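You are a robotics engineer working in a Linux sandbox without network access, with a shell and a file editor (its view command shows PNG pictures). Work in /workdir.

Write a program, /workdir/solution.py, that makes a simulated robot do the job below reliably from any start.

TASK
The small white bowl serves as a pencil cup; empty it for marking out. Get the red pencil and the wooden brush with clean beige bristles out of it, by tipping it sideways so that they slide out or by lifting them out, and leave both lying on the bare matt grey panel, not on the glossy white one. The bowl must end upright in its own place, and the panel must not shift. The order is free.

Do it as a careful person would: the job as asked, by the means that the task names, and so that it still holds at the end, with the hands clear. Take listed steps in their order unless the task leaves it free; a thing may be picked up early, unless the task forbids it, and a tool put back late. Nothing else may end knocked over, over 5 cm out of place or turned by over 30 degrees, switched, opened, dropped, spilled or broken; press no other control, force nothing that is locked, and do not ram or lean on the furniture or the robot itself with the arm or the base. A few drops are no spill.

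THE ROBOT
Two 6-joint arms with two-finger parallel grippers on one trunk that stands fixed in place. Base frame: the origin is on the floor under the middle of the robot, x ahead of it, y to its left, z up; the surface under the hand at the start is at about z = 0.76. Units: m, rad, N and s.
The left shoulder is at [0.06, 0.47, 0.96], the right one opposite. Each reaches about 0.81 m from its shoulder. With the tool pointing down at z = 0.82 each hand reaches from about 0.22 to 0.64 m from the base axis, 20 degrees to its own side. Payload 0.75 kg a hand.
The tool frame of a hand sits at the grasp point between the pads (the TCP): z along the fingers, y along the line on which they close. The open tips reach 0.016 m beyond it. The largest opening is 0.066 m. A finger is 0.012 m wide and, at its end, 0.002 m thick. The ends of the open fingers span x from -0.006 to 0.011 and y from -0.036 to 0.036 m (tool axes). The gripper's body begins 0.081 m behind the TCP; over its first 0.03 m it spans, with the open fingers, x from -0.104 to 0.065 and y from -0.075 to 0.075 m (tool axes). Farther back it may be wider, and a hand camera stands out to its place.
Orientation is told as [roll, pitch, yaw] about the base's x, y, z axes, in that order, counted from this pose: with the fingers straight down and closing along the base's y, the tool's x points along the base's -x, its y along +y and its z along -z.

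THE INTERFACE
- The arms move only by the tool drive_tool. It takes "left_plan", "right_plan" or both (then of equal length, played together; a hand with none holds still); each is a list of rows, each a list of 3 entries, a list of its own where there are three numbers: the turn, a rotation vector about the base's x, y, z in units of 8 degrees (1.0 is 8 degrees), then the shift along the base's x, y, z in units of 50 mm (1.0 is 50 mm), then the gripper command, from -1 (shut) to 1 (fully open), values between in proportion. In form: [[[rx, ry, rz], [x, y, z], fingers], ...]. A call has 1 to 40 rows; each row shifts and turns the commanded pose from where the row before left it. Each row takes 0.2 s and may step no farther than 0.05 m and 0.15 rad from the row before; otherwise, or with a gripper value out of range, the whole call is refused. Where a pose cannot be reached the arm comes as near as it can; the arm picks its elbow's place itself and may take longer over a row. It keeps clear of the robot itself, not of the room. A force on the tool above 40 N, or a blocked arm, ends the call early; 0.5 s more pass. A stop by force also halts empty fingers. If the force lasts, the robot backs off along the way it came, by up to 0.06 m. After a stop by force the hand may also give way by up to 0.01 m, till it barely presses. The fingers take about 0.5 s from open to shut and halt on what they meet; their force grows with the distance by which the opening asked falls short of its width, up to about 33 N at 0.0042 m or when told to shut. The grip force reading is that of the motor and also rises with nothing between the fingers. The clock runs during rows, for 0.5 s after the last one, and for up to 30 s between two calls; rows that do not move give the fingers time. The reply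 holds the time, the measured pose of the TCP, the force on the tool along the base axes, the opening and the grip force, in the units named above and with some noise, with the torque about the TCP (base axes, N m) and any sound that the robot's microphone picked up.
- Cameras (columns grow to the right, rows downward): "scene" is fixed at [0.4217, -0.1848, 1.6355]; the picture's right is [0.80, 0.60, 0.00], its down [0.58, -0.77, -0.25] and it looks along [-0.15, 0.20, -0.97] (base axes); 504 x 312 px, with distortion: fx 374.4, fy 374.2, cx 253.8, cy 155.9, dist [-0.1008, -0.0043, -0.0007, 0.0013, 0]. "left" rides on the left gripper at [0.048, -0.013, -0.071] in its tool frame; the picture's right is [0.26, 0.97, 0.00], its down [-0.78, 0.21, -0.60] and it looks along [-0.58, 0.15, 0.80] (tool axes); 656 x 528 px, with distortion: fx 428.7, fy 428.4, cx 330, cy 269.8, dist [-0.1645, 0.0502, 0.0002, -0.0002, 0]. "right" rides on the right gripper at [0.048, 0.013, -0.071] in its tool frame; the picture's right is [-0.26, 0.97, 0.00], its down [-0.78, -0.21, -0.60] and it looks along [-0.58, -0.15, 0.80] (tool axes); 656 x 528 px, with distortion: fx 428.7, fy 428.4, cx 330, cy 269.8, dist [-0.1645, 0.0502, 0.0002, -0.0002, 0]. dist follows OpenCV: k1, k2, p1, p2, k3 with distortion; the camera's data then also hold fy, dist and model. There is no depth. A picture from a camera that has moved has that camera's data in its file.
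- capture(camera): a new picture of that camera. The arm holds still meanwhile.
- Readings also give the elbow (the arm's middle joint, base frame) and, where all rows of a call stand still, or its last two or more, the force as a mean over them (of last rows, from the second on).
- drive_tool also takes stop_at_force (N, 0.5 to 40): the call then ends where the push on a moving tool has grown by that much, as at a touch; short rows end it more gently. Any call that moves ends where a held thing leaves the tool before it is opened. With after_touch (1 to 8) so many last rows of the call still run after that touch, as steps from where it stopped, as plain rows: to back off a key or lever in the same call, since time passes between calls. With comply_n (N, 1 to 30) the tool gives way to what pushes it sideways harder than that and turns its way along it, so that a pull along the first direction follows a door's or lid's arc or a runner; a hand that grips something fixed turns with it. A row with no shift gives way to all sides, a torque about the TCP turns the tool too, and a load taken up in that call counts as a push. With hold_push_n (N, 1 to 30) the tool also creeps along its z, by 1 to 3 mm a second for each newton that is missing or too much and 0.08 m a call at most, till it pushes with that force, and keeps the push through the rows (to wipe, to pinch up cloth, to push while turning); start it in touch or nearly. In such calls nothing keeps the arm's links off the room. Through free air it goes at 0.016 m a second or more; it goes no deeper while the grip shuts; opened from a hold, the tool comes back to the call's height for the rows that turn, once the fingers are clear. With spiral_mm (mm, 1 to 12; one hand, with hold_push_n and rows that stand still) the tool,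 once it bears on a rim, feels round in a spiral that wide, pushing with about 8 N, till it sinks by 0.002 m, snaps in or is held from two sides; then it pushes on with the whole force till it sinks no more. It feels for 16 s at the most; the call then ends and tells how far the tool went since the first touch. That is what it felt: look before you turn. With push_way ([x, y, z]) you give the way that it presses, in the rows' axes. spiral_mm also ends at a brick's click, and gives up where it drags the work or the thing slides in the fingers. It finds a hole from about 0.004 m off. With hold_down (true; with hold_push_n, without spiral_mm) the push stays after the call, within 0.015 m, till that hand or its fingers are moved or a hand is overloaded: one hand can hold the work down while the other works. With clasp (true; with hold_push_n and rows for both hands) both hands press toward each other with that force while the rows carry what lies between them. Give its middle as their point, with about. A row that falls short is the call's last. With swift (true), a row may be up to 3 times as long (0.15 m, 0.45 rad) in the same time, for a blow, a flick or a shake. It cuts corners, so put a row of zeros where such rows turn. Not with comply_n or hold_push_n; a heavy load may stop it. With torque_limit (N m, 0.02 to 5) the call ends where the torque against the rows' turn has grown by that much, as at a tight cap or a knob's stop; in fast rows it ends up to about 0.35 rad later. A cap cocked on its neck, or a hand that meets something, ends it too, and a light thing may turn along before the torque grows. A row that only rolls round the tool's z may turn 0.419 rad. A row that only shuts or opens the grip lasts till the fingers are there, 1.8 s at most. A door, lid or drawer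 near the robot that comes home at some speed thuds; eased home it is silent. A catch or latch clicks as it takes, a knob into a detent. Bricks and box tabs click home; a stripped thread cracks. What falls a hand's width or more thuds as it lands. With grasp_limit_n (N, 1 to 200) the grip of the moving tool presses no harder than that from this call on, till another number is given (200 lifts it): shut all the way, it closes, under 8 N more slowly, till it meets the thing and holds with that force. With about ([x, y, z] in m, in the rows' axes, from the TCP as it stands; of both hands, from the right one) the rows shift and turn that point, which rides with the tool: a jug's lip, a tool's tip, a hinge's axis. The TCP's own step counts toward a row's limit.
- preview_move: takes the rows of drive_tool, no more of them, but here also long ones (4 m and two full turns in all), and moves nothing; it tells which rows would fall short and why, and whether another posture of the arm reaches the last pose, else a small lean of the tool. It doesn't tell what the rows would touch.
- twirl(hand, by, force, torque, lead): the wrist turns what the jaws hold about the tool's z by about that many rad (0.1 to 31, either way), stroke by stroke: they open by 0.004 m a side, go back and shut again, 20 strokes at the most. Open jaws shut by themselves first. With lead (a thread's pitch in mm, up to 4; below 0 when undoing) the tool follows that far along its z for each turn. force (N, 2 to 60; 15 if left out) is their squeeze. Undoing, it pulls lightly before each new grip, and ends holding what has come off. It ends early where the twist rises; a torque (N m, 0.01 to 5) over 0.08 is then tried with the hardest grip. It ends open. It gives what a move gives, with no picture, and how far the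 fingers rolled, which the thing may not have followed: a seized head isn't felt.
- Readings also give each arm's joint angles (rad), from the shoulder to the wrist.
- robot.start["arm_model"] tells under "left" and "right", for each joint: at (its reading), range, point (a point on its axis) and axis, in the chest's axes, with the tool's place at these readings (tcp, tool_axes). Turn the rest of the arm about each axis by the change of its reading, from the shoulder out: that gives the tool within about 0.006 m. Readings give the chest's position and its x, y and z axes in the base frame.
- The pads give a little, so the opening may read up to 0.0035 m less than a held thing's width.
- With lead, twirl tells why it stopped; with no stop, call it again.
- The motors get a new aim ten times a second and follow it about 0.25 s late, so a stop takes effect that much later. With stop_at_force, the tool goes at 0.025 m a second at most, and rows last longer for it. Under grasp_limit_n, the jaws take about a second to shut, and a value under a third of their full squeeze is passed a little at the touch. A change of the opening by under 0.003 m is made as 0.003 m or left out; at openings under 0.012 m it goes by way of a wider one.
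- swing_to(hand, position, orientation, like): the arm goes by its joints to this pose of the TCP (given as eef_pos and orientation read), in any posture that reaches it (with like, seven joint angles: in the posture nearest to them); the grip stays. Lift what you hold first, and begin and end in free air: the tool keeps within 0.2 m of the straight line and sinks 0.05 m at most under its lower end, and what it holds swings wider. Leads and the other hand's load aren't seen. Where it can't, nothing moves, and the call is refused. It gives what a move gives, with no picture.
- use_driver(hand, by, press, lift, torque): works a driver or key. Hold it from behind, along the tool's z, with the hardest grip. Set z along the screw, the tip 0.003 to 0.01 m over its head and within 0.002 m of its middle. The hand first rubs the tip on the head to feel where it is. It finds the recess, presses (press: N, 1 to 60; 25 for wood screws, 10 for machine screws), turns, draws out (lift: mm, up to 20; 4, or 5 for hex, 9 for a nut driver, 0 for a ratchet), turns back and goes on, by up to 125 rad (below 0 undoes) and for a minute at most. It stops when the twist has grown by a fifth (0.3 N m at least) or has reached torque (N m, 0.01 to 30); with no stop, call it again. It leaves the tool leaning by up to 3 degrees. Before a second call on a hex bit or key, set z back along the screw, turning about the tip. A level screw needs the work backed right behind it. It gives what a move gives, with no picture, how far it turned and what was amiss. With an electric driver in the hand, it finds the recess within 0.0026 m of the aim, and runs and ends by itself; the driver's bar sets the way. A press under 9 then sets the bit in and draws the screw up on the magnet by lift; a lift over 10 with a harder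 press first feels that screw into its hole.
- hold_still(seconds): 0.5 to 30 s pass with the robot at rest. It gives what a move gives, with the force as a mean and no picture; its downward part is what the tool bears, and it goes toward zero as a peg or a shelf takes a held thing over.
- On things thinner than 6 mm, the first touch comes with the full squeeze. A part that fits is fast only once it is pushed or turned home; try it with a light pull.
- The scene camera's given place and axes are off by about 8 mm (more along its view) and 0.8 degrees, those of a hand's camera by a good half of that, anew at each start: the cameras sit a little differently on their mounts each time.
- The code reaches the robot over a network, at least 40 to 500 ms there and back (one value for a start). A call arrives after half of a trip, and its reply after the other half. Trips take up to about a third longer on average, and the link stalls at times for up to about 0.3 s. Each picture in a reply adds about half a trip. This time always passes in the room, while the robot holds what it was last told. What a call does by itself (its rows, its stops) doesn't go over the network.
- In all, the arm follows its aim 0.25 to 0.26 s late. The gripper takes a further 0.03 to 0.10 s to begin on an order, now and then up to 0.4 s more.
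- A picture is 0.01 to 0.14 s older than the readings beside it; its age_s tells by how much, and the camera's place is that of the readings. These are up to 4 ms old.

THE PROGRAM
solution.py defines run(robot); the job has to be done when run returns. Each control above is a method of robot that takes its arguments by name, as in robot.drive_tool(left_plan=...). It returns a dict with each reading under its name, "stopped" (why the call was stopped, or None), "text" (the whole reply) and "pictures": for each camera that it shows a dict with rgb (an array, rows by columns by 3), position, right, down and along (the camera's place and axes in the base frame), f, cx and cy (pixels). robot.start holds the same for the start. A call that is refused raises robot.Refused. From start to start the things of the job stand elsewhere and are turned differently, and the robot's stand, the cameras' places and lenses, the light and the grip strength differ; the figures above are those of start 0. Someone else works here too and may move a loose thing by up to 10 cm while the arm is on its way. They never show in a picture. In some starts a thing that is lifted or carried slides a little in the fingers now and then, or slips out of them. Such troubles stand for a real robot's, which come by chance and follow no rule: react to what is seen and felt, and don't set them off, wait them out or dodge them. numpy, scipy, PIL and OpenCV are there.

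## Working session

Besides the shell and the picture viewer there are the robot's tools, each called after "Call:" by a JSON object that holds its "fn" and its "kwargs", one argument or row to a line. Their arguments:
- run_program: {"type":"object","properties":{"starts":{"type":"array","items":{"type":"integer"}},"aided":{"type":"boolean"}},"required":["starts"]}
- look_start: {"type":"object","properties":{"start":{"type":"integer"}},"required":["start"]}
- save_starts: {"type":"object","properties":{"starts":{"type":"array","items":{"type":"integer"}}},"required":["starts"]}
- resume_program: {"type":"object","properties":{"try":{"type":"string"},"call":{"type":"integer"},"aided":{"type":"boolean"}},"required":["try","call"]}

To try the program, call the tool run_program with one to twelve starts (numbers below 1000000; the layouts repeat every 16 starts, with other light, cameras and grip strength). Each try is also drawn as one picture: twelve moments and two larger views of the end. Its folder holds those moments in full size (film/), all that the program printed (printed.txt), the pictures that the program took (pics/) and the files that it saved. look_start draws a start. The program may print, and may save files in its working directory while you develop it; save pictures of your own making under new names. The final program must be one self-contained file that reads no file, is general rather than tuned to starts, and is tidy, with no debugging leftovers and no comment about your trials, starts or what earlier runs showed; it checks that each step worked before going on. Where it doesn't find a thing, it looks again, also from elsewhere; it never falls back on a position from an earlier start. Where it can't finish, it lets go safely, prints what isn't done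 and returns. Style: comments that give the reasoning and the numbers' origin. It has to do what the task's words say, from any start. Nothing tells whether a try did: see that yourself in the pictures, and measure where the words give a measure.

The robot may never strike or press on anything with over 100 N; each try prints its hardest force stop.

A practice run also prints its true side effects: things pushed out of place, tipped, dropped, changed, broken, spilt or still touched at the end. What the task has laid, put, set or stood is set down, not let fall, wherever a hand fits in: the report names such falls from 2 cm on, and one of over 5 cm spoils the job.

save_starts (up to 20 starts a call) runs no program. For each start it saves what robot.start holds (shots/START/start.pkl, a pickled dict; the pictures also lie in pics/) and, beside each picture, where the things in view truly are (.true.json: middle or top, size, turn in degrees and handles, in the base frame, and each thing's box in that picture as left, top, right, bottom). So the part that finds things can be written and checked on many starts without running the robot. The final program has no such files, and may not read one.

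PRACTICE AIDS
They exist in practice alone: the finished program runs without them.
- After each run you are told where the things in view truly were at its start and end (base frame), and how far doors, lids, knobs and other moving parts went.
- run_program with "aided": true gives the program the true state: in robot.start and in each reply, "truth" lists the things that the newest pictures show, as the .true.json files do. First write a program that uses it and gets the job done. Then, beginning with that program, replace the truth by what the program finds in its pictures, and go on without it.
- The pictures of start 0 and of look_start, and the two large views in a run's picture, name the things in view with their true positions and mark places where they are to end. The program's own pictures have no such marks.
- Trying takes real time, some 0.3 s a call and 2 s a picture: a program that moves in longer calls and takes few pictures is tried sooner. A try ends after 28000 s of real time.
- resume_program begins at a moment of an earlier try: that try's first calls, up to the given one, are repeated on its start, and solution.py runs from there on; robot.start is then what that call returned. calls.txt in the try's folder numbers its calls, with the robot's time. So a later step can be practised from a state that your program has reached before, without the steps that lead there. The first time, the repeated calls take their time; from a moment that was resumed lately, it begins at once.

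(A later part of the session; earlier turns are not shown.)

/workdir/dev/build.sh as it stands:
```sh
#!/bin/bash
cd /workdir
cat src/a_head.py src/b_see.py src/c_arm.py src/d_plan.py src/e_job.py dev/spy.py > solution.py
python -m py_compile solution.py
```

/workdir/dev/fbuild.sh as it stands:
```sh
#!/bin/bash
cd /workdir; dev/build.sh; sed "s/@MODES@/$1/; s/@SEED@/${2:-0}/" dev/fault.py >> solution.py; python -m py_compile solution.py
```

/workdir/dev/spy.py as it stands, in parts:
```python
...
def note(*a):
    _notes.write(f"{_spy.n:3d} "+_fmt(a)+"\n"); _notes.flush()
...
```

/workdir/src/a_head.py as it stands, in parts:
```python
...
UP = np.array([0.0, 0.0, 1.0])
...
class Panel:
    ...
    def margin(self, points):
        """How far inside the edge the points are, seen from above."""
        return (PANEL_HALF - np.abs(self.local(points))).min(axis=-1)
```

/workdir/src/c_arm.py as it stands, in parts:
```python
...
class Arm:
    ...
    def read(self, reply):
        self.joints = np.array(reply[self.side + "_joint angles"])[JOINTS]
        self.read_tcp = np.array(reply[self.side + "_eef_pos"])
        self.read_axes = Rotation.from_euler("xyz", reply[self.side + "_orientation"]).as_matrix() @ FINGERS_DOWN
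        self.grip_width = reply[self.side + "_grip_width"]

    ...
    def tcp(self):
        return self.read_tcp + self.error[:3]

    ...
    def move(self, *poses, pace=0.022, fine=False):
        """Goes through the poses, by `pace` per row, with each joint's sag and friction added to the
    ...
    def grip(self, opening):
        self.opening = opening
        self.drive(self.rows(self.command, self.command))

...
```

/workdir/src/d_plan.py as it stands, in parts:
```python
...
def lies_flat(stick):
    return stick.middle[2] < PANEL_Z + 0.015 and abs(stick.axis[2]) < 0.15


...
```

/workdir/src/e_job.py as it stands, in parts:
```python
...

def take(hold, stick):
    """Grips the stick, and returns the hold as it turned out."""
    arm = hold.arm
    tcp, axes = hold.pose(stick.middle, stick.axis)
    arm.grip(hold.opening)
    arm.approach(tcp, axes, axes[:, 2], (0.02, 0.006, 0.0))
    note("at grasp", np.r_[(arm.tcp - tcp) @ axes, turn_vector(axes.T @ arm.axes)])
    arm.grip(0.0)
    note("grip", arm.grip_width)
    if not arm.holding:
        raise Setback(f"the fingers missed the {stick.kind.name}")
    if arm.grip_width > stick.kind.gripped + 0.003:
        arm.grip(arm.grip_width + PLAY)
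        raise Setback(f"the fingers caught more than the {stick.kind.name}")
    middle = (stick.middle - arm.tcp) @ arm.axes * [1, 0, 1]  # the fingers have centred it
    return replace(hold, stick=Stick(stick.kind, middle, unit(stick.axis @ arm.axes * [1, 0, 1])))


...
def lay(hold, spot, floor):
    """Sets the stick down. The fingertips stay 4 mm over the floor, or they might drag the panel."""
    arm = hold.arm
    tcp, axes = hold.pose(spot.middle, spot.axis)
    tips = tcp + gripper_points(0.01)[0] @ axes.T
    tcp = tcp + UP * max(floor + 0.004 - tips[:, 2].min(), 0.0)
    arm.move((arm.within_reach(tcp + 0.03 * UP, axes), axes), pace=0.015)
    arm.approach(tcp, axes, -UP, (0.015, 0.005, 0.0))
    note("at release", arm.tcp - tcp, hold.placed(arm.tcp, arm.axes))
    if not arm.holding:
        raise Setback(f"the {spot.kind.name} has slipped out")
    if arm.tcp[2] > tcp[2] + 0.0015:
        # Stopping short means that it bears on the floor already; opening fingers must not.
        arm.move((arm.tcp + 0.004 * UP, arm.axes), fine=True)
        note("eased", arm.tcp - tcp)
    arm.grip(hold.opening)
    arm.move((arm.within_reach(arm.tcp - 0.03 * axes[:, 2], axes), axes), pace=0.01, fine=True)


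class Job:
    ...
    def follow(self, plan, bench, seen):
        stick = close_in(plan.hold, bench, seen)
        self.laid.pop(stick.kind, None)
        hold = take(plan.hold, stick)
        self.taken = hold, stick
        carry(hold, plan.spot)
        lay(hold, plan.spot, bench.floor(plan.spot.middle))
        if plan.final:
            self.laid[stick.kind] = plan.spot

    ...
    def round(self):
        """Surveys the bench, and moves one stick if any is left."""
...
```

Call:
{"fn": "run_program", "kwargs": {
  "starts": [13,14,4,12],
  "aided": true
}}

```text
start 13: the program ran to its end; ended at 136 s after 87 calls; force stops 0; side effects: none; picture: runs/016_start13/film.png
truly, at the start (base frame, m): pencil middle [0.435, 0.049, 0.81], turned -90.0 degrees; bare panel top [0.393, -0.167, 0.768], turned 72.0 degrees; paint brush middle [0.46, 0.049, 0.809], turned -93.0 degrees; bare panel middle [0.393, -0.167, 0.764], turned 74.0 degrees; small bowl middle [0.45, 0.01, 0.786], turned -90.0 degrees; painted board middle [0.655, -0.164, 0.764], turned -91.0 degrees; unpainted slat middle [0.58, 0.25, 0.764], turned -89.0 degrees; red-tipped slat middle [0.677, -0.232, 0.772], turned -92.0 degrees; blue-dabbed slat middle [0.681, -0.205, 0.772], turned -91.0 degrees; red-streaked slat middle [0.682, -0.172, 0.772], turned -92.0 degrees; paper sheet middle [0.65, -0.35, 0.76], its own corners [[0.501, -0.245, 0.76], [0.501, -0.455, 0.761], [0.798, -0.455, 0.761], [0.798, -0.245, 0.76]], 100% lying open; glued panel middle [0.657, -0.343, 0.764], turned -88.0 degrees; pink-and-green slat middle [0.682, -0.139, 0.772], turned -90.0 degrees; unpainted slat middle [0.586, 0.298, 0.764], turned -90.0 degrees; red-blotched slat middle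 [0.682, -0.109, 0.772], turned -88.0 degrees; glue brush middle [0.54, -0.513, 0.764], turned 38.0 degrees
truly, at the end (base frame, m): pencil middle [0.402, -0.144, 0.772], turned -175.0 degrees; bare panel top [0.393, -0.167, 0.768], turned 72.0 degrees; paint brush middle [0.39, -0.194, 0.772], turned -175.0 degrees; glue brush middle [0.54, -0.513, 0.764], turned 38.0 degrees; veined round pebble middle [0.491, -0.64, 0.767], turned 66.0 degrees; chipped pebble middle [0.506, -0.64, 0.768], turned 111.0 degrees; small veined angular pebble middle [0.515, -0.63, 0.767], turned 22.0 degrees; round pebble middle [0.5, -0.656, 0.769], turned -29.0 degrees; unpainted slat middle [0.58, 0.442, 0.764], turned -91.0 degrees; large angular pebble middle [0.529, -0.641, 0.771], turned -136.0 degrees; speckled round pebble middle [0.499, -0.673, 0.767], turned -142.0 degrees; unpainted slat middle [0.586, 0.394, 0.764], turned -90.0 degrees; veined angular pebble middle [0.518, -0.664, 0.767], turned 40.0 degrees; long pebble middle [0.552, -0.63, 0.767], turned 14.0 degrees; unpainted slat middle [0.58, 0.346, 0.764], turned -87.0 degrees; angular pebble middle [0.537, -0.665, 0.769], turned -60.0 degrees
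Setback: fault B 0.78
The pencil and the brush lie on the grey panel.

start 14: the program ran to its end; ended at 141 s after 88 calls; force stops 0; side effects: none; picture: runs/016_start14/film.png
truly, at the start (base frame, m): pencil middle [0.435, 0.049, 0.81], turned -90.0 degrees; bare panel top [0.412, -0.176, 0.768], turned 10.0 degrees; paint brush middle [0.46, 0.049, 0.809], turned -93.0 degrees; bare panel middle [0.412, -0.176, 0.764], turned 12.0 degrees; small bowl middle [0.45, 0.01, 0.786], turned -90.0 degrees; unpainted slat middle [0.58, 0.25, 0.764], turned -89.0 degrees; unpainted slat middle [0.586, 0.298, 0.764], turned -90.0 degrees; painted board middle [0.655, -0.164, 0.764], turned -91.0 degrees; red-tipped slat middle [0.677, -0.232, 0.772], turned -92.0 degrees; blue-dabbed slat middle [0.681, -0.205, 0.772], turned -91.0 degrees; unpainted slat middle [0.58, 0.346, 0.764], turned -87.0 degrees; paper sheet middle [0.65, -0.35, 0.76], its own corners [[0.502, -0.245, 0.76], [0.502, -0.455, 0.761], [0.798, -0.455, 0.761], [0.799, -0.245, 0.76]], 100% lying open; glued panel middle [0.657, -0.343, 0.764], turned -88.0 degrees; red-streaked slat middle [0.682, -0.172, 0.772], turned -92.0 degrees; pink-and-green slat middle [0.682, -0.138, 0.772], turned -90.0 degrees; red-blotched slat middle [0.682, -0.109, 0.772], turned -88.0 degrees
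truly, at the end (base frame, m): pencil middle [0.437, -0.173, 0.772], turned -97.0 degrees; bare panel top [0.412, -0.176, 0.768], turned 10.0 degrees; paint brush middle [0.376, -0.18, 0.772], turned -91.0 degrees; glue brush middle [0.54, -0.513, 0.764], turned 38.0 degrees; veined round pebble middle [0.491, -0.64, 0.767], turned 66.0 degrees; chipped pebble middle [0.506, -0.64, 0.768], turned 111.0 degrees; small veined angular pebble middle [0.515, -0.63, 0.767], turned 22.0 degrees; round pebble middle [0.5, -0.656, 0.769], turned -29.0 degrees; unpainted slat middle [0.58, 0.442, 0.764], turned -91.0 degrees; large angular pebble middle [0.529, -0.641, 0.771], turned -136.0 degrees; unpainted slat middle [0.586, 0.394, 0.764], turned -90.0 degrees; veined angular pebble middle [0.519, -0.664, 0.767], turned 40.0 degrees; long pebble middle [0.552, -0.63, 0.767], turned 14.0 degrees; unpainted slat middle [0.58, 0.346, 0.764], turned -87.0 degrees; angular pebble middle [0.537, -0.665, 0.769], turned -60.0 degrees; angular pebble middle [0.547, -0.65, 0.768], turned 112.0 degrees
Setback: fault B 0.36
The pencil and the brush lie on the grey panel.

start 4: the program ran to its end; ended at 223 s after 115 calls; force stops 0; side effects: none; picture: runs/016_start4/film.png
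truly, at the start (base frame, m): pencil middle [0.485, 0.199, 0.81], turned -90.0 degrees; bare panel top [0.437, -0.152, 0.768], turned -147.0 degrees; paint brush middle [0.51, 0.199, 0.809], turned -93.0 degrees; bare panel middle [0.437, -0.152, 0.764], turned -145.0 degrees; small bowl middle [0.5, 0.16, 0.786], turned -90.0 degrees; unpainted slat middle [0.63, 0.4, 0.764], turned -89.0 degrees; painted board middle [0.705, -0.014, 0.764], turned -91.0 degrees; red-tipped slat middle [0.727, -0.082, 0.772], turned -92.0 degrees; paper sheet middle [0.7, -0.2, 0.76], its own corners [[0.551, -0.095, 0.76], [0.551, -0.305, 0.761], [0.848, -0.305, 0.761], [0.848, -0.095, 0.76]], 100% lying open; unpainted slat middle [0.636, 0.448, 0.764], turned -90.0 degrees; glued panel middle [0.707, -0.193, 0.764], turned -88.0 degrees; blue-dabbed slat middle [0.731, -0.055, 0.772], turned -91.0 degrees; red-streaked slat middle [0.732, -0.022, 0.772], turned -92.0 degrees; glue brush middle [0.59, -0.363, 0.764], turned 38.0 degrees; pink-and-green slat middle [0.732, 0.011, 0.772], turned -90.0 degrees; red-blotched slat middle [0.733, 0.041, 0.772], turned -88.0 degrees
truly, at the end (base frame, m): pencil middle [0.414, -0.165, 0.772], turned -75.0 degrees; bare panel top [0.437, -0.152, 0.768], turned -147.0 degrees; paint brush middle [0.451, -0.134, 0.772], turned -75.0 degrees; round pebble middle [0.55, -0.506, 0.769], turned -29.0 degrees; small long pebble middle [0.55, -0.478, 0.766], turned -166.0 degrees; speckled round pebble middle [0.549, -0.523, 0.767], turned -142.0 degrees; chipped pebble middle [0.556, -0.49, 0.768], turned 111.0 degrees; small veined round pebble middle [0.549, -0.537, 0.767], turned -80.0 degrees; speckled round pebble middle [0.55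, -0.555, 0.767], turned 147.0 degrees; round pebble middle [0.545, -0.574, 0.77], turned 125.0 degrees; small veined angular pebble middle [0.565, -0.48, 0.767], turned 22.0 degrees; speckled long pebble middle [0.562, -0.53, 0.766], turned 34.0 degrees; veined angular pebble middle [0.568, -0.514, 0.767], turned 40.0 degrees; speckled round pebble middle [0.565, -0.544, 0.77], turned -163.0 degrees; speckled round pebble middle [0.547, -0.596, 0.768], turned -159.0 degrees; large angular pebble middle [0.579, -0.491, 0.771], turned -136.0 degrees
Setback: the left arm stopped: stopped in row 7 (left hand): the held thing left the tool; the commanded pose is now the measured one
The pencil and the brush lie on the grey panel.

start 12: the program ran to its end; ended at 137 s after 89 calls; force stops 0; side effects: none; picture: runs/016_start12/film.png
truly, at the start (base frame, m): pencil middle [0.435, 0.099, 0.81], turned -90.0 degrees; bare panel top [0.389, -0.119, 0.768], turned -6.0 degrees; paint brush middle [0.46, 0.099, 0.809], turned -93.0 degrees; bare panel middle [0.389, -0.119, 0.764], turned -4.0 degrees; small bowl middle [0.45, 0.06, 0.786], turned -90.0 degrees; unpainted slat middle [0.58, 0.3, 0.764], turned -89.0 degrees; unpainted slat middle [0.586, 0.348, 0.764], turned -90.0 degrees; unpainted slat middle [0.58, 0.396, 0.764], turned -87.0 degrees; unpainted slat middle [0.586, 0.444, 0.764], turned -90.0 degrees; unpainted slat middle [0.58, 0.492, 0.764], turned -91.0 degrees; painted board middle [0.655, -0.114, 0.764], turned -91.0 degrees; pink-and-green slat middle [0.682, -0.088, 0.772], turned -90.0 degrees; red-streaked slat middle [0.682, -0.122, 0.772], turned -92.0 degrees; red-blotched slat middle [0.682, -0.059,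 0.772], turned -88.0 degrees; blue-dabbed slat middle [0.681, -0.155, 0.772], turned -91.0 degrees; red-tipped slat middle [0.677, -0.182, 0.772], turned -92.0 degrees
truly, at the end (base frame, m): pencil middle [0.362, -0.118, 0.772], turned -74.0 degrees; bare panel top [0.389, -0.119, 0.768], turned -6.0 degrees; paint brush middle [0.411, -0.119, 0.772], turned -74.0 degrees; veined round pebble middle [0.491, -0.59, 0.767], turned 66.0 degrees; chipped pebble middle [0.506, -0.59, 0.768], turned 111.0 degrees; round pebble middle [0.5, -0.606, 0.769], turned -29.0 degrees; small veined angular pebble middle [0.515, -0.58, 0.767], turned 22.0 degrees; glue brush middle [0.54, -0.463, 0.764], turned 38.0 degrees; speckled round pebble middle [0.5, -0.623, 0.767], turned -142.0 degrees; large angular pebble middle [0.529, -0.591, 0.771], turned -136.0 degrees; veined angular pebble middle [0.519, -0.614, 0.767], turned 40.0 degrees; small veined round pebble middle [0.499, -0.637, 0.767], turned -80.0 degrees; speckled long pebble middle [0.512, -0.629, 0.766], turned 34.0 degrees; speckled round pebble middle [0.5, -0.655, 0.767], turned 147.0 degrees; long pebble middle [0.552, -0.58, 0.767], turned 14.0 degrees; speckled round pebble middle [0.515, -0.644, 0.77], turned -163.0 degrees
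Setback: fault B 0.18
The pencil and the brush lie on the grey panel.
```

```bash
cd /workdir && python dev/ev.py 016; grep -h eased runs/016*/notes.txt; dev/fbuild.sh C
```

```text
016_start4 n=115 pen m12 z772 bru m10 z772 gap44 dpanel 0/0 dbowl 0 | grasp 0/-2/3 0/-2/2 -2/-0/1 0/0/-2 | w 14.7 6.2 12.9 15.0 | rel -1/1/-2 -0/-1/1 -0/2/-0 | misfit 3.2
       25 SETBACK Setback('the left arm stopped: stopped in row 7 (left hand): the held thing left the tool; the commanded pose is now the measured
016_start12 n=89 pen m14 z772 bru m17 z772 gap47 dpanel 0/0 dbowl 1 | grasp 1/1/1 -2/-1/1 -0/2/-2 | w 6.0 14.6 6.2 | rel -2/0/-1 1/-1/0 | misfit 2.9
       28 SETBACK Setback('fault B 0.18')
016_start13 n=87 pen m15 z772 bru m14 z772 gap49 dpanel 0/0 dbowl 0 | grasp -1/-0/1 -1/0/-0 1/-1/-0 | w 14.7 5.9 14.3 | rel 0/-0/0 -0/0/-0 | misfit 1.9
       28 SETBACK Setback('fault B 0.78')
016_start14 n=88 pen m12 z772 bru m12 z772 gap52 dpanel 0/0 dbowl 0 | grasp -0/-1/-0 -0/-0/-1 -0/1/-1 | w 15.1 5.4 13.0 | rel -0/-1/-1 2/1/3 | misfit 3.2
       28 SETBACK Setback('fault B 0.36')
 83 eased [3.6 3.3 9. ]
```

Call:
{"fn": "run_program", "kwargs": {
  "starts": [1,2,6,8,11,14],
  "aided": true
}}

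```text
start 1: the program ran to its end; ended at 122 s after 87 calls; force stops 0; side effects: pencil was dropped, not set down; picture: runs/017_start1/film.png
truly, at the start (base frame, m): pencil middle [0.435, 0.049, 0.81], turned -90.0 degrees; bare panel top [0.393, -0.197, 0.768], turned 155.0 degrees; paint brush middle [0.46, 0.049, 0.809], turned -93.0 degrees; bare panel middle [0.393, -0.197, 0.764], turned 157.0 degrees; small bowl middle [0.45, 0.01, 0.786], turned -90.0 degrees; unpainted slat middle [0.58, 0.25, 0.764], turned -89.0 degrees; unpainted slat middle [0.586, 0.298, 0.764], turned -90.0 degrees; painted board middle [0.655, -0.164, 0.764], turned -91.0 degrees; unpainted slat middle [0.58, 0.346, 0.764], turned -87.0 degrees; red-streaked slat middle [0.682, -0.172, 0.772], turned -92.0 degrees; pink-and-green slat middle [0.682, -0.139, 0.772], turned -90.0 degrees; blue-dabbed slat middle [0.681, -0.205, 0.772], turned -91.0 degrees; red-tipped slat middle [0.677, -0.232, 0.772], turned -92.0 degrees; red-blotched slat middle [0.682, -0.109, 0.772], turned -88.0 degrees; unpainted slat middle [0.586, 0.394, 0.764], turned -90.0 degrees; paper sheet middle [0.65, -0.35, 0.76], its own corners [[0.501, -0.245, 0.76], [0.501, -0.455, 0.761], [0.798, -0.455, 0.761], [0.798, -0.245, 0.76]], 100% lying open
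truly, at the end (base frame, m): pencil middle [0.364, -0.184, 0.772], turned -134.0 degrees; bare panel top [0.396, -0.2, 0.768], turned 154.0 degrees; paint brush middle [0.419, -0.204, 0.772], turned -130.0 degrees; glue brush middle [0.54, -0.513, 0.764], turned 38.0 degrees; veined round pebble middle [0.491, -0.64, 0.767], turned 66.0 degrees; chipped pebble middle [0.506, -0.64, 0.768], turned 111.0 degrees; small veined angular pebble middle [0.515, -0.63, 0.767], turned 22.0 degrees; round pebble middle [0.5, -0.656, 0.769], turned -29.0 degrees; unpainted slat middle [0.58, 0.442, 0.764], turned -91.0 degrees; large angular pebble middle [0.529, -0.641, 0.771], turned -136.0 degrees; unpainted slat middle [0.586, 0.394, 0.764], turned -90.0 degrees; veined angular pebble middle [0.518, -0.664, 0.767], turned 40.0 degrees; bare panel middle [0.396, -0.2, 0.764], turned 156.0 degrees; long pebble middle [0.552, -0.63, 0.767], turned 14.0 degrees; unpainted slat middle [0.58, 0.346, 0.764], turned -87.0 degrees; angular pebble middle [0.546, -0.65, 0.768], turned 112.0 degrees
Setback: fault C
The pencil and the brush lie on the grey panel.

start 2: the program ran to its end; ended at 167 s after 102 calls; force stops 0; side effects: none; picture: runs/017_start2/film.png
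truly, at the start (base frame, m): pencil middle [0.485, 0.049, 0.81], turned -90.0 degrees; bare panel top [0.465, -0.208, 0.768], turned -109.0 degrees; paint brush middle [0.51, 0.049, 0.809], turned -93.0 degrees; bare panel middle [0.465, -0.208, 0.764], turned -107.0 degrees; small bowl middle [0.5, 0.01, 0.786], turned -90.0 degrees; unpainted slat middle [0.63, 0.25, 0.764], turned -89.0 degrees; unpainted slat middle [0.636, 0.298, 0.764], turned -90.0 degrees; unpainted slat middle [0.63, 0.346, 0.764], turned -87.0 degrees; painted board middle [0.705, -0.164, 0.764], turned -91.0 degrees; unpainted slat middle [0.636, 0.394, 0.764], turned -90.0 degrees; red-tipped slat middle [0.727, -0.232, 0.772], turned -92.0 degrees; blue-dabbed slat middle [0.731, -0.205, 0.772], turned -91.0 degrees; red-streaked slat middle [0.732, -0.172, 0.772], turned -92.0 degrees; pink-and-green slat middle [0.732, -0.139, 0.772], turned -90.0 degrees; paper sheet middle [0.7, -0.35, 0.76], its own corners [[0.551, -0.245, 0.76], [0.551, -0.455, 0.761], [0.848, -0.455, 0.761], [0.848, -0.245, 0.76]], 100% lying open; red-blotched slat middle [0.732, -0.109, 0.772], turned -88.0 degrees
truly, at the end (base frame, m): pencil middle [0.474, -0.187, 0.772], turned -178.0 degrees; bare panel top [0.465, -0.208, 0.768], turned -109.0 degrees; paint brush middle [0.46, -0.235, 0.772], turned -177.0 degrees; veined round pebble middle [0.541, -0.64, 0.767], turned 66.0 degrees; glue brush middle [0.59, -0.513, 0.764], turned 38.0 degrees; chipped pebble middle [0.556, -0.64, 0.768], turned 111.0 degrees; small veined angular pebble middle [0.565, -0.63, 0.767], turned 22.0 degrees; round pebble middle [0.55, -0.656, 0.769], turned -29.0 degrees; bare panel middle [0.465, -0.208, 0.764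], turned -107.0 degrees; speckled round pebble middle [0.549, -0.673, 0.767], turned -142.0 degrees; large angular pebble middle [0.579, -0.641, 0.771], turned -136.0 degrees; veined angular pebble middle [0.568, -0.664, 0.767], turned 40.0 degrees; small veined round pebble middle [0.549, -0.687, 0.767], turned -80.0 degrees; unpainted slat middle [0.63, 0.442, 0.764], turned -91.0 degrees; speckled long pebble middle [0.562, -0.68, 0.766], turned 34.0 degrees; long pebble middle [0.602, -0.63, 0.767], turned 14.0 degrees
Setback: fault C
Setback: the brush is no longer under the hand
The pencil and the brush lie on the grey panel.

start 6: the program ran to its end; ended at 161 s after 87 calls; force stops 0; side effects: paint brush was dropped, not set down; picture: runs/017_start6/film.png
truly, at the start (base frame, m): pencil middle [0.435, 0.099, 0.81], turned -90.0 degrees; bare panel top [0.362, -0.15, 0.768], turned -98.0 degrees; paint brush middle [0.46, 0.099, 0.809], turned -93.0 degrees; bare panel middle [0.362, -0.15, 0.764], turned -96.0 degrees; small bowl middle [0.45, 0.06, 0.786], turned -90.0 degrees; painted board middle [0.655, -0.114, 0.764], turned -91.0 degrees; red-tipped slat middle [0.677, -0.182, 0.772], turned -92.0 degrees; blue-dabbed slat middle [0.681, -0.155, 0.772], turned -91.0 degrees; paper sheet middle [0.65, -0.3, 0.76], its own corners [[0.501, -0.195, 0.76], [0.501, -0.405, 0.761], [0.798, -0.405, 0.761], [0.798, -0.195, 0.76]], 100% lying open; glued panel middle [0.657, -0.293, 0.764], turned -88.0 degrees; red-streaked slat middle [0.682, -0.122, 0.772], turned -92.0 degrees; pink-and-green slat middle [0.682, -0.089, 0.772], turned -90.0 degrees; red-blotched slat middle [0.682, -0.059, 0.772], turned -88.0 degrees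; glue brush middle [0.54, -0.463, 0.764], turned 38.0 degrees; unpainted slat middle [0.58, 0.3, 0.764], turned -89.0 degrees; unpainted slat middle [0.586, 0.348, 0.764], turned -90.0 degrees
truly, at the end (base frame, m): pencil middle [0.357, -0.116, 0.772], turned -164.0 degrees; bare panel top [0.362, -0.15, 0.768], turned -98.0 degrees; paint brush middle [0.359, -0.173, 0.772], turned -165.0 degrees; veined round pebble middle [0.491, -0.59, 0.767], turned 66.0 degrees; chipped pebble middle [0.506, -0.59, 0.768], turned 111.0 degrees; round pebble middle [0.5, -0.606, 0.769], turned -29.0 degrees; small veined angular pebble middle [0.515, -0.58, 0.767], turned 22.0 degrees; speckled round pebble middle [0.499, -0.623, 0.767], turned -142.0 degrees; glue brush middle [0.54, -0.463, 0.764], turned 38.0 degrees; large angular pebble middle [0.529, -0.591, 0.771], turned -136.0 degrees; small veined round pebble middle [0.499, -0.637, 0.767], turned -80.0 degrees; veined angular pebble middle [0.518, -0.614, 0.767], turned 40.0 degrees; speckled long pebble middle [0.512, -0.629, 0.766], turned 34.0 degrees; speckled round pebble middle [0.5, -0.655, 0.767], turned 147.0 degrees; speckled round pebble middle [0.515, -0.644, 0.77], turned -163.0 degrees; long pebble middle [0.552, -0.58, 0.767], turned 14.0 degrees
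Setback: fault C
The pencil and the brush lie on the grey panel.

start 8: the program ran to its end; ended at 158 s after 89 calls; force stops 0; side effects: pencil was dropped, not set down; picture: runs/017_start8/film.png
truly, at the start (base frame, m): pencil middle [0.435, 0.149, 0.81], turned -90.0 degrees; bare panel top [0.352, -0.099, 0.768], turned 150.0 degrees; paint brush middle [0.46, 0.149, 0.809], turned -93.0 degrees; bare panel middle [0.352, -0.099, 0.764], turned 152.0 degrees; unpainted slat middle [0.58, 0.35, 0.764], turned -89.0 degrees; small bowl middle [0.45, 0.11, 0.786], turned -90.0 degrees; unpainted slat middle [0.586, 0.398, 0.764], turned -90.0 degrees; unpainted slat middle [0.58, 0.446, 0.764], turned -87.0 degrees; unpainted slat middle [0.586, 0.494, 0.764], turned -90.0 degrees; unpainted slat middle [0.58, 0.542, 0.764], turned -91.0 degrees; painted board middle [0.655, -0.064, 0.764], turned -91.0 degrees; red-streaked slat middle [0.682, -0.072, 0.772], turned -92.0 degrees; pink-and-green slat middle [0.682, -0.039, 0.772], turned -90.0 degrees; blue-dabbed slat middle [0.681, -0.105, 0.772], turned -91.0 degrees; red-tipped slat middle [0.677, -0.132, 0.772], turned -92.0 degrees; lid middle [0.78, 0.25, 0.806], turned -90.0 degrees
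truly, at the end (base frame, m): pencil middle [0.329, -0.084, 0.772], turned -96.0 degrees; bare panel top [0.348, -0.098, 0.768], turned 151.0 degrees; paint brush middle [0.374, -0.114, 0.772], turned -104.0 degrees; veined round pebble middle [0.491, -0.54, 0.767], turned 66.0 degrees; small long pebble middle [0.5, -0.528, 0.766], turned -166.0 degrees; round pebble middle [0.5, -0.556, 0.769], turned -29.0 degrees; chipped pebble middle [0.506, -0.54, 0.768], turned 111.0 degrees; small veined angular pebble middle [0.515, -0.53, 0.767], turned 22.0 degrees; speckled round pebble middle [0.499, -0.573, 0.767], turned -142.0 degrees; small veined round pebble middle [0.499, -0.587, 0.767], turned -80.0 degrees; veined angular pebble middle [0.518, -0.564, 0.767], turned 40.0 degrees; large angular pebble middle [0.529, -0.541, 0.771], turned -136.0 degrees; speckled long pebble middle [0.512, -0.579, 0.766], turned 34.0 degrees; speckled round pebble middle [0.5, -0.605, 0.767], turned 147.0 degrees; speckled round pebble middle [0.515, -0.594, 0.77], turned -163.0 degrees; round pebble middle [0.495, -0.624, 0.77], turned 125.0 degrees
Setback: fault C
The pencil and the brush lie on the grey panel.

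start 11: the program ran to its end; ended at 161 s after 115 calls; force stops 0; side effects: paint brush was dropped, not set down; picture: runs/017_start11/film.png
truly, at the start (base frame, m): pencil middle [0.435, 0.049, 0.81], turned -90.0 degrees; bare panel top [0.418, -0.232, 0.768], turned -72.0 degrees; paint brush middle [0.46, 0.049, 0.809], turned -93.0 degrees; small bowl middle [0.45, 0.01, 0.786], turned -90.0 degrees; unpainted slat middle [0.58, 0.25, 0.764], turned -89.0 degrees; bare panel middle [0.418, -0.232, 0.764], turned -70.0 degrees; unpainted slat middle [0.58, 0.346, 0.764], turned -87.0 degrees; unpainted slat middle [0.586, 0.394, 0.764], turned -90.0 degrees; red-blotched slat middle [0.682, -0.109, 0.772], turned -88.0 degrees; lid middle [0.78, 0.06, 0.806], turned -90.0 degrees; lid middle [0.78, 0.15, 0.806], turned -90.0 degrees; pink-and-green slat middle [0.682, -0.138, 0.772], turned -90.0 degrees; painted board middle [0.655, -0.164, 0.764], turned -91.0 degrees; red paint pot middle [0.78, 0.06, 0.784], turned -90.0 degrees; black paint pot middle [0.78, 0.15, 0.784], turned -90.0 degrees; unpainted slat middle [0.58, 0.442, 0.764], turned -91.0 degrees
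truly, at the end (base frame, m): pencil middle [0.429, -0.256, 0.772], turned -145.0 degrees; bare panel top [0.416, -0.226, 0.768], turned -72.0 degrees; paint brush middle [0.4, -0.192, 0.772], turned -140.0 degrees; glue brush middle [0.54, -0.513, 0.764], turned 38.0 degrees; veined round pebble middle [0.491, -0.64, 0.767], turned 66.0 degrees; chipped pebble middle [0.506, -0.64, 0.768], turned 111.0 degrees; small veined angular pebble middle [0.515, -0.63, 0.767], turned 22.0 degrees; round pebble middle [0.5, -0.656, 0.769], turned -29.0 degrees; unpainted slat middle [0.58, 0.442, 0.764], turned -91.0 degrees; bare panel middle [0.416, -0.226, 0.764], turned -70.0 degrees; large angular pebble middle [0.529, -0.641, 0.771], turned -136.0 degrees; speckled round pebble middle [0.5, -0.673, 0.767], turned -142.0 degrees; unpainted slat middle [0.586, 0.394, 0.764], turned -90.0 degrees; veined angular pebble middle [0.519, -0.664, 0.767], turned 40.0 degrees; long pebble middle [0.552, -0.63, 0.767], turned 14.0 degrees; unpainted slat middle [0.58, 0.346, 0.764], turned -87.0 degrees
Setback: fault C
The pencil and the brush lie on the grey panel.

start 14: the program ran to its end; ended at 184 s after 110 calls; force stops 0; side effects: paint brush was dropped, not set down; picture: runs/017_start14/film.png
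truly, at the start (base frame, m): pencil middle [0.435, 0.049, 0.81], turned -90.0 degrees; bare panel top [0.412, -0.176, 0.768], turned 10.0 degrees; paint brush middle [0.46, 0.049, 0.809], turned -93.0 degrees; bare panel middle [0.412, -0.176, 0.764], turned 12.0 degrees; small bowl middle [0.45, 0.01, 0.786], turned -90.0 degrees; unpainted slat middle [0.58, 0.25, 0.764], turned -89.0 degrees; unpainted slat middle [0.586, 0.298, 0.764], turned -90.0 degrees; painted board middle [0.655, -0.164, 0.764], turned -91.0 degrees; red-tipped slat middle [0.677, -0.232, 0.772], turned -92.0 degrees; blue-dabbed slat middle [0.681, -0.205, 0.772], turned -91.0 degrees; unpainted slat middle [0.58, 0.346, 0.764], turned -87.0 degrees; paper sheet middle [0.65, -0.35, 0.76], its own corners [[0.502, -0.245, 0.76], [0.502, -0.455, 0.761], [0.798, -0.455, 0.761], [0.799, -0.245, 0.76]], 100% lying open; glued panel middle [0.657, -0.343, 0.764], turned -88.0 degrees; red-streaked slat middle [0.682, -0.172, 0.772], turned -92.0 degrees; pink-and-green slat middle [0.682, -0.138, 0.772], turned -90.0 degrees; red-blotched slat middle [0.682, -0.109, 0.772], turned -88.0 degrees
truly, at the end (base frame, m): pencil middle [0.429, -0.169, 0.772], turned -104.0 degrees; bare panel top [0.408, -0.175, 0.768], turned 10.0 degrees; paint brush middle [0.381, -0.181, 0.772], turned 88.0 degrees; glue brush middle [0.54, -0.513, 0.764], turned 38.0 degrees; veined round pebble middle [0.491, -0.64, 0.767], turned 66.0 degrees; chipped pebble middle [0.506, -0.64, 0.768], turned 111.0 degrees; small veined angular pebble middle [0.515, -0.63, 0.767], turned 22.0 degrees; unpainted slat middle [0.58, 0.442, 0.764], turned -91.0 degrees; round pebble middle [0.5, -0.656, 0.769],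 turned -29.0 degrees; large angular pebble middle [0.529, -0.641, 0.771], turned -136.0 degrees; unpainted slat middle [0.586, 0.394, 0.764], turned -90.0 degrees; veined angular pebble middle [0.519, -0.664, 0.767], turned 40.0 degrees; unpainted slat middle [0.58, 0.346, 0.764], turned -87.0 degrees; long pebble middle [0.552, -0.63, 0.767], turned 14.0 degrees; angular pebble middle [0.537, -0.665, 0.769], turned -60.0 degrees; angular pebble middle [0.547, -0.65, 0.768], turned 112.0 degrees
Setback: the right arm stopped: stopped in row 7 (right hand): the held thing left the tool; the commanded pose is now the measured one
Setback: fault C
The pencil and the brush lie on the grey panel.
```

```bash
cd /workdir && python dev/ev.py 017; grep -h -o "stopped in row [0-9]* (.*tool" runs/*/notes.txt | sort | uniq -c; cat > dev/t_track.py <<'EOF'
import sys,pickle,glob,numpy as np
for r in sys.argv[1:]:
    start,log=pickle.load(open(f'runs/{r}/log.pkl','rb')); last={}; print('==',r)
    for i,(n,k,rep) in enumerate(log,1):
        if not isinstance(rep,dict): continue
        side='left' if 'left_plan' in k else 'right'; o=''
        for t in rep.get('truth',[]):
            if t['name'] in('pencil','paint brush','bare panel') and 'centre' in t:
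                v=np.round(np.array(t['centre'])*1e3)
                if t['name'] not in last or np.abs(v-last[t['name']]).max()>1: last[t['name']]=v; o+=f" {t['name'][:5]} {v.astype(int).tolist()}"
        if o and i>50: print(i,n[:5],rep.get(side+'_grip_width'),(rep.get(side+'_force') or [0,0,0])[2],o)
EOF
python dev/t_track.py 017_start1 017_start2 017_start11
```

```text
017_start1 n=87 pen m12 z772 bru m9 z772 gap49 dpanel 4/-1 dbowl 0 | grasp -1/1/0 -0/0/-0 1/0/-2 | w 14.0 6.2 5.9 | rel 0/0/1 0/-0/-0 | misfit 1.6
       56 SETBACK Setback('fault C')
017_start2 n=102 pen m14 z772 bru m15 z772 gap46 dpanel 0/0 dbowl 0 | grasp 0/-1/1 1/-2/4 0/-2/-4 | w 5.2 14.4 13.7 | rel 0/1/1 -1/0/-2 | misfit 2.7
       58 SETBACK Setback('fault C')
       71 SETBACK Setback('the brush is no longer under the hand')
017_start6 n=87 pen m7 z772 bru m19 z772 gap54 dpanel 0/0 dbowl 1 | grasp -0/1/-1 0/-0/-0 -1/0/-1 | w 5.4 15.0 14.7 | rel 2/2/1 2/2/1 | misfit 6.1
       56 SETBACK Setback('fault C')
017_start8 n=89 pen m13 z772 bru m14 z772 gap39 dpanel 4/1 dbowl 0 | grasp -0/2/-2 -0/0/-0 -0/-2/-2 | w 14.7 5.5 6.3 | rel -2/1/-5 0/3/0 | misfit 2.0
       56 SETBACK Setback('fault C')
017_start11 n=115 pen m10 z772 bru m6 z772 gap62 dpanel 6/0 dbowl 0 | grasp 1/2/4 -1/0/-0 -0/-1/-3 -0/-0/-2 | w 3.4 14.1 6.1 12.8 | rel 1/1/1 0/1/0 -2/-1/-2 | misfit 3.0
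       56 SETBACK Setback('fault C')
017_start14 n=110 pen m15 z772 bru m14 z772 gap30 dpanel 4/0 dbowl 0 | grasp -0/1/-0 -0/0/-2 0/-1/1 -1/1/0 | w 15.1 5.4 14.0 13.0 | rel 1/0/0 0/1/1 | misfit 2.5
       25 SETBACK Setback('the right arm stopped: stopped in row 7 (right hand): the held thing left the tool; the commanded pose is now the measur
        78 SOUND heard: thud
       79 SETBACK Setback('fault C')
      1 stopped in row 4 (left hand): the held thing left the tool
      6 stopped in row 6 (left hand): the held thing left the tool
      6 stopped in row 7 (left hand): the held thing left the tool
      2 stopped in row 7 (right hand): the held thing left the tool
      1 stopped in row 8 (right hand): the held thing left the tool
== 017_start1
53 drive 0.0062 -7.7  penci [431, 55, 858]
54 drive 0.0062 -2.9  penci [408, -194, 872]
55 drive 0.025 -3.5  penci [386, -173, 772]
76 drive 0.0059 10.1  penci [385, -171, 772] paint [419, -204, 772] bare  [396, -200, 764]
77 drive 0.0059 -9.3  penci [387, -170, 830]
78 drive 0.0059 -1.6  penci [364, -181, 872]
79 drive 0.0059 5.2  penci [363, -181, 810]
80 drive 0.0059 5.5  penci [363, -183, 792]
81 drive 0.0059 6.6  penci [364, -183, 783]
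82 drive 0.0059 5.7  penci [364, -183, 777]
83 drive 0.0179 3.3  penci [364, -184, 772]
== 017_start2
55 drive 0.0144 -9.4  paint [515, 56, 859]
56 drive 0.0144 -0.5  paint [401, -102, 860]
57 drive 0.0244 1.6  paint [401, -101, 771]
70 drive 0.0659 0.0  paint [361, -66, 764]
71 captu None 0  paint [337, -41, 764]
72 drive 0.0659 -7.5  paint [329, -33, 764]
91 drive 0.0137 7.6  paint [331, -31, 764]
92 drive 0.0137 -8.5  paint [332, -29, 831]
93 drive 0.0137 -2.3  paint [460, -234, 874]
94 drive 0.0137 4.4  paint [460, -235, 807]
95 drive 0.0137 3.9  paint [460, -236, 792]
96 drive 0.0137 4.3  paint [462, -234, 783]
97 drive 0.0137 4.5  paint [460, -235, 776]
98 drive 0.0229 3.9  paint [460, -235, 772]
== 017_start11
53 drive 0.0141 -7.1  paint [457, 52, 859]
54 drive 0.0141 -2.7  paint [408, -207, 873]
55 drive 0.0251 -5.3  penci [389, -185, 772] paint [412, -214, 772]
76 drive 0.0061 9.1  paint [411, -204, 776] bare  [416, -226, 764]
77 drive 0.0061 -8.7  penci [391, -184, 832] paint [409, -201, 772]
78 drive 0.0061 -1.9  penci [431, -259, 872]
79 drive 0.0061 5.5  penci [430, -258, 808]
80 drive 0.0061 5.3  penci [428, -257, 792]
81 drive 0.0061 5.5  penci [428, -258, 783]
82 drive 0.0061 4.9  penci [429, -257, 778]
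83 drive 0.0181 4.4  penci [429, -257, 772]
105 drive 0.0128 -8.9  paint [410, -201, 830]
106 drive 0.0128 -7.0  paint [404, -191, 871]
107 drive 0.0128 5.0  paint [403, -192, 807]
108 drive 0.0128 4.8  paint [403, -188, 792]
109 drive 0.0128 4.8  paint [402, -190, 782]
110 drive 0.0128 4.3  paint [400, -192, 776]
111 drive 0.0238 4.1  paint [400, -192, 772]
```

```bash
cd /workdir && python - <<'EOF'
def sub(path, old, new):
    s=open(path).read(); assert s.count(old)==1,(path,old,s.count(old)); open(path,'w').write(s.replace(old,new))
sub('src/e_job.py','''    if arm.tcp[2] > tcp[2] + 0.0015:
        # Stopping short means that it bears on the floor already; opening fingers must not.
        arm.move((arm.tcp + 0.004 * UP, arm.axes), fine=True)
        note("eased", arm.tcp - tcp)
''','''    ease_off(arm, tcp)
''')
sub('src/e_job.py','''def take(hold, stick):
    """Grips the stick, and returns the hold as it turned out."""
''','''def ease_off(arm, aim):
    """A hand that has stopped short of its aim bears on the panel, and its fingers would drag that along
    as they open or shut. The least step upward that the shoulder follows takes the load off."""
    if arm.tcp[2] > aim[2] + 0.0012:
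        was = arm.tcp
        arm.move((arm.tcp + 0.0025 * UP, arm.axes), fine=True)
        note("eased", arm.tcp - was)


def take(hold, stick, panel):
    """Grips the stick, and returns the hold as it turned out."""
''')
sub('src/e_job.py','''    arm.grip(0.0)
''','''    if lies_flat(stick) and panel.margin(tcp) > -hold.opening / 2:
        ease_off(arm, tcp)
    arm.grip(0.0)
''')
sub('src/e_job.py','take(plan.hold, stick)','take(plan.hold, stick, bench.panel)')
EOF
dev/fbuild.sh C
```

```text
(no output)
```

Call:
{"fn": "run_program", "kwargs": {
  "starts": [1,8,11,14],
  "aided": true
}}

```text
start 1: the program ran to its end; ended at 121 s after 87 calls; force stops 0; side effects: none; picture: runs/018_start1/film.png
truly, at the start (base frame, m): pencil middle [0.435, 0.049, 0.81], turned -90.0 degrees; bare panel top [0.393, -0.197, 0.768], turned 155.0 degrees; paint brush middle [0.46, 0.049, 0.809], turned -93.0 degrees; bare panel middle [0.393, -0.197, 0.764], turned 157.0 degrees; small bowl middle [0.45, 0.01, 0.786], turned -90.0 degrees; unpainted slat middle [0.58, 0.25, 0.764], turned -89.0 degrees; unpainted slat middle [0.586, 0.298, 0.764], turned -90.0 degrees; painted board middle [0.655, -0.164, 0.764], turned -91.0 degrees; unpainted slat middle [0.58, 0.346, 0.764], turned -87.0 degrees; red-streaked slat middle [0.682, -0.172, 0.772], turned -92.0 degrees; pink-and-green slat middle [0.682, -0.139, 0.772], turned -90.0 degrees; blue-dabbed slat middle [0.681, -0.205, 0.772], turned -91.0 degrees; red-tipped slat middle [0.677, -0.232, 0.772], turned -92.0 degrees; red-blotched slat middle [0.682, -0.109, 0.772], turned -88.0 degrees; unpainted slat middle [0.586, 0.394, 0.764], turned -90.0 degrees; paper sheet middle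 [0.65, -0.35, 0.76], its own corners [[0.501, -0.245, 0.76], [0.501, -0.455, 0.761], [0.798, -0.455, 0.761], [0.798, -0.245, 0.76]], 100% lying open
truly, at the end (base frame, m): pencil middle [0.363, -0.182, 0.772], turned -134.0 degrees; bare panel top [0.396, -0.2, 0.768], turned 154.0 degrees; paint brush middle [0.418, -0.204, 0.772], turned -135.0 degrees; glue brush middle [0.54, -0.513, 0.764], turned 38.0 degrees; veined round pebble middle [0.491, -0.64, 0.767], turned 66.0 degrees; chipped pebble middle [0.506, -0.64, 0.768], turned 111.0 degrees; small veined angular pebble middle [0.515, -0.63, 0.767], turned 22.0 degrees; round pebble middle [0.5, -0.656, 0.769], turned -29.0 degrees; unpainted slat middle [0.58, 0.442, 0.764], turned -91.0 degrees; large angular pebble middle [0.529, -0.641, 0.771], turned -136.0 degrees; veined angular pebble middle [0.518, -0.664, 0.767], turned 40.0 degrees; unpainted slat middle [0.586, 0.394, 0.764], turned -90.0 degrees; bare panel middle [0.396, -0.2, 0.764], turned 156.0 degrees; long pebble middle [0.552, -0.63, 0.767], turned 14.0 degrees; unpainted slat middle [0.58, 0.346, 0.764], turned -87.0 degrees; angular pebble middle [0.546, -0.65, 0.768], turned 112.0 degrees
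Setback: fault C
The pencil and the brush lie on the grey panel.

start 8: the program ran to its end; ended at 159 s after 90 calls; force stops 0; side effects: pencil was dropped, not set down; picture: runs/018_start8/film.png
truly, at the start (base frame, m): pencil middle [0.435, 0.149, 0.81], turned -90.0 degrees; bare panel top [0.352, -0.099, 0.768], turned 150.0 degrees; paint brush middle [0.46, 0.149, 0.809], turned -93.0 degrees; bare panel middle [0.352, -0.099, 0.764], turned 152.0 degrees; unpainted slat middle [0.58, 0.35, 0.764], turned -89.0 degrees; small bowl middle [0.45, 0.11, 0.786], turned -90.0 degrees; unpainted slat middle [0.586, 0.398, 0.764], turned -90.0 degrees; unpainted slat middle [0.58, 0.446, 0.764], turned -87.0 degrees; unpainted slat middle [0.586, 0.494, 0.764], turned -90.0 degrees; unpainted slat middle [0.58, 0.542, 0.764], turned -91.0 degrees; painted board middle [0.655, -0.064, 0.764], turned -91.0 degrees; red-streaked slat middle [0.682, -0.072, 0.772], turned -92.0 degrees; pink-and-green slat middle [0.682, -0.039, 0.772], turned -90.0 degrees; blue-dabbed slat middle [0.681, -0.105, 0.772], turned -91.0 degrees; red-tipped slat middle [0.677, -0.132, 0.772], turned -92.0 degrees; lid middle [0.78, 0.25, 0.806], turned -90.0 degrees
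truly, at the end (base frame, m): pencil middle [0.33, -0.086, 0.772], turned -97.0 degrees; bare panel top [0.352, -0.099, 0.768], turned 150.0 degrees; paint brush middle [0.375, -0.112, 0.772], turned -97.0 degrees; veined round pebble middle [0.491, -0.54, 0.767], turned 66.0 degrees; small long pebble middle [0.5, -0.528, 0.766], turned -166.0 degrees; round pebble middle [0.5, -0.556, 0.769], turned -29.0 degrees; chipped pebble middle [0.506, -0.54, 0.768], turned 111.0 degrees; small veined angular pebble middle [0.515, -0.53, 0.767], turned 22.0 degrees; speckled round pebble middle [0.499, -0.573, 0.767], turned -142.0 degrees; small veined round pebble middle [0.499, -0.587, 0.767], turned -80.0 degrees; large angular pebble middle [0.529, -0.541, 0.771], turned -136.0 degrees; veined angular pebble middle [0.518, -0.564, 0.767], turned 40.0 degrees; speckled long pebble middle [0.512, -0.579, 0.766], turned 34.0 degrees; speckled round pebble middle [0.5, -0.605, 0.767], turned 147.0 degrees; speckled round pebble middle [0.515, -0.594, 0.77], turned -163.0 degrees; round pebble middle [0.495, -0.624, 0.77], turned 125.0 degrees
Setback: fault C
The pencil and the brush lie on the grey panel.

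start 11: the program ran to its end; ended at 122 s after 87 calls; force stops 0; side effects: paint brush was dropped, not set down; picture: runs/018_start11/film.png
truly, at the start (base frame, m): pencil middle [0.435, 0.049, 0.81], turned -90.0 degrees; bare panel top [0.418, -0.232, 0.768], turned -72.0 degrees; paint brush middle [0.46, 0.049, 0.809], turned -93.0 degrees; small bowl middle [0.45, 0.01, 0.786], turned -90.0 degrees; unpainted slat middle [0.58, 0.25, 0.764], turned -89.0 degrees; bare panel middle [0.418, -0.232, 0.764], turned -70.0 degrees; unpainted slat middle [0.58, 0.346, 0.764], turned -87.0 degrees; unpainted slat middle [0.586, 0.394, 0.764], turned -90.0 degrees; red-blotched slat middle [0.682, -0.109, 0.772], turned -88.0 degrees; lid middle [0.78, 0.06, 0.806], turned -90.0 degrees; lid middle [0.78, 0.15, 0.806], turned -90.0 degrees; pink-and-green slat middle [0.682, -0.138, 0.772], turned -90.0 degrees; painted board middle [0.655, -0.164, 0.764], turned -91.0 degrees; red paint pot middle [0.78, 0.06, 0.784], turned -90.0 degrees; black paint pot middle [0.78, 0.15, 0.784], turned -90.0 degrees; unpainted slat middle [0.58, 0.442, 0.764], turned -91.0 degrees
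truly, at the end (base frame, m): pencil middle [0.396, -0.196, 0.772], turned -141.0 degrees; bare panel top [0.418, -0.232, 0.768], turned -72.0 degrees; paint brush middle [0.419, -0.232, 0.772], turned -140.0 degrees; glue brush middle [0.54, -0.513, 0.764], turned 38.0 degrees; veined round pebble middle [0.491, -0.64, 0.767], turned 66.0 degrees; chipped pebble middle [0.506, -0.64, 0.768], turned 111.0 degrees; small veined angular pebble middle [0.515, -0.63, 0.767], turned 22.0 degrees; round pebble middle [0.5, -0.656, 0.769], turned -29.0 degrees; bare panel middle [0.418, -0.232, 0.764], turned -70.0 degrees; unpainted slat middle [0.58, 0.442, 0.764], turned -91.0 degrees; large angular pebble middle [0.529, -0.641, 0.771], turned -136.0 degrees; speckled round pebble middle [0.5, -0.673, 0.767], turned -142.0 degrees; unpainted slat middle [0.586, 0.394, 0.764], turned -90.0 degrees; veined angular pebble middle [0.519, -0.664, 0.767], turned 40.0 degrees; long pebble middle [0.552, -0.63, 0.767], turned 14.0 degrees; speckled long pebble middle [0.512, -0.679, 0.766], turned 34.0 degrees
Setback: fault C
The pencil and the brush lie on the grey panel.

start 14: the program ran to its end; ended at 208 s after 126 calls; force stops 0; side effects: paint brush was dropped, not set down; picture: runs/018_start14/film.png
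truly, at the start (base frame, m): pencil middle [0.435, 0.049, 0.81], turned -90.0 degrees; bare panel top [0.412, -0.176, 0.768], turned 10.0 degrees; paint brush middle [0.46, 0.049, 0.809], turned -93.0 degrees; bare panel middle [0.412, -0.176, 0.764], turned 12.0 degrees; small bowl middle [0.45, 0.01, 0.786], turned -90.0 degrees; unpainted slat middle [0.58, 0.25, 0.764], turned -89.0 degrees; unpainted slat middle [0.586, 0.298, 0.764], turned -90.0 degrees; painted board middle [0.655, -0.164, 0.764], turned -91.0 degrees; red-tipped slat middle [0.677, -0.232, 0.772], turned -92.0 degrees; blue-dabbed slat middle [0.681, -0.205, 0.772], turned -91.0 degrees; unpainted slat middle [0.58, 0.346, 0.764], turned -87.0 degrees; paper sheet middle [0.65, -0.35, 0.76], its own corners [[0.502, -0.245, 0.76], [0.502, -0.455, 0.761], [0.798, -0.455, 0.761], [0.799, -0.245, 0.76]], 100% lying open; glued panel middle [0.657, -0.343, 0.764], turned -88.0 degrees; red-streaked slat middle [0.682, -0.172, 0.772], turned -92.0 degrees; pink-and-green slat middle [0.682, -0.138, 0.772], turned -90.0 degrees; red-blotched slat middle [0.682, -0.109, 0.772], turned -88.0 degrees
truly, at the end (base frame, m): pencil middle [0.435, -0.167, 0.772], turned -96.0 degrees; bare panel top [0.412, -0.176, 0.768], turned 10.0 degrees; paint brush middle [0.387, -0.182, 0.772], turned 83.0 degrees; glue brush middle [0.54, -0.513, 0.764], turned 38.0 degrees; veined round pebble middle [0.491, -0.64, 0.767], turned 66.0 degrees; chipped pebble middle [0.506, -0.64, 0.768], turned 111.0 degrees; small veined angular pebble middle [0.515, -0.63, 0.767], turned 22.0 degrees; round pebble middle [0.5, -0.656, 0.769], turned -29.0 degrees; unpainted slat middle [0.58, 0.442, 0.764], turned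 -91.0 degrees; large angular pebble middle [0.529, -0.641, 0.771], turned -136.0 degrees; veined angular pebble middle [0.519, -0.664, 0.767], turned 40.0 degrees; unpainted slat middle [0.586, 0.394, 0.764], turned -90.0 degrees; long pebble middle [0.552, -0.63, 0.767], turned 14.0 degrees; unpainted slat middle [0.58, 0.346, 0.764], turned -87.0 degrees; angular pebble middle [0.537, -0.665, 0.769], turned -60.0 degrees; angular pebble middle [0.547, -0.65, 0.768], turned 112.0 degrees
Setback: the right arm stopped: stopped in row 7 (right hand): the held thing left the tool; the commanded pose is now the measured one
Setback: fault C
Setback: the brush has moved
The pencil and the brush lie on the grey panel.
```

```bash
cd /workdir && python dev/ev.py 018; grep eased runs/018*/notes.txt
```

```text
018_start1 n=87 pen m10 z772 bru m11 z772 gap53 dpanel 4/-1 dbowl 0 | grasp -0/1/0 -3/-1/2 -0/0/-1 | w 14.4 5.5 5.5 | rel -1/-0/-1 -0/-0/0 | misfit 1.8
       56 SETBACK Setback('fault C')
018_start8 n=90 pen m15 z772 bru m16 z772 gap48 dpanel 0/0 dbowl 0 | grasp -0/0/-1 -0/1/-2 -2/-0/-2 | w 14.7 6.3 5.7 | rel -1/-1/0 0/0/-0 | misfit 1.9
       56 SETBACK Setback('fault C')
018_start11 n=87 pen m3 z772 bru m18 z772 gap41 dpanel 0/0 dbowl 0 | grasp -2/-1/-2 -0/-2/-1 -0/-1/1 | w 6.1 14.2 12.8 | rel 0/-1/-0 -1/1/-1 | misfit 2.6
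       56 SETBACK Setback('fault C')
018_start14 n=126 pen m8 z772 bru m15 z772 gap45 dpanel 0/0 dbowl 1 | grasp -0/1/-0 -0/-1/-2 0/-1/1 -2/1/-2 | w 15.1 6.1 14.0 13.0 | rel -1/1/-1 -2/-0/-0 | misfit 22.8
       25 SETBACK Setback('the right arm stopped: stopped in row 7 (right hand): the held thing left the tool; the commanded pose is now the measur
        78 SOUND heard: thud
       79 SETBACK Setback('fault C')
       94 SETBACK Setback('the brush has moved')
runs/018_start14/notes.txt:114 eased [0.2 0.3 1.9]
runs/018_start8/notes.txt: 78 eased [-0.6 -0.5  3.2]
```

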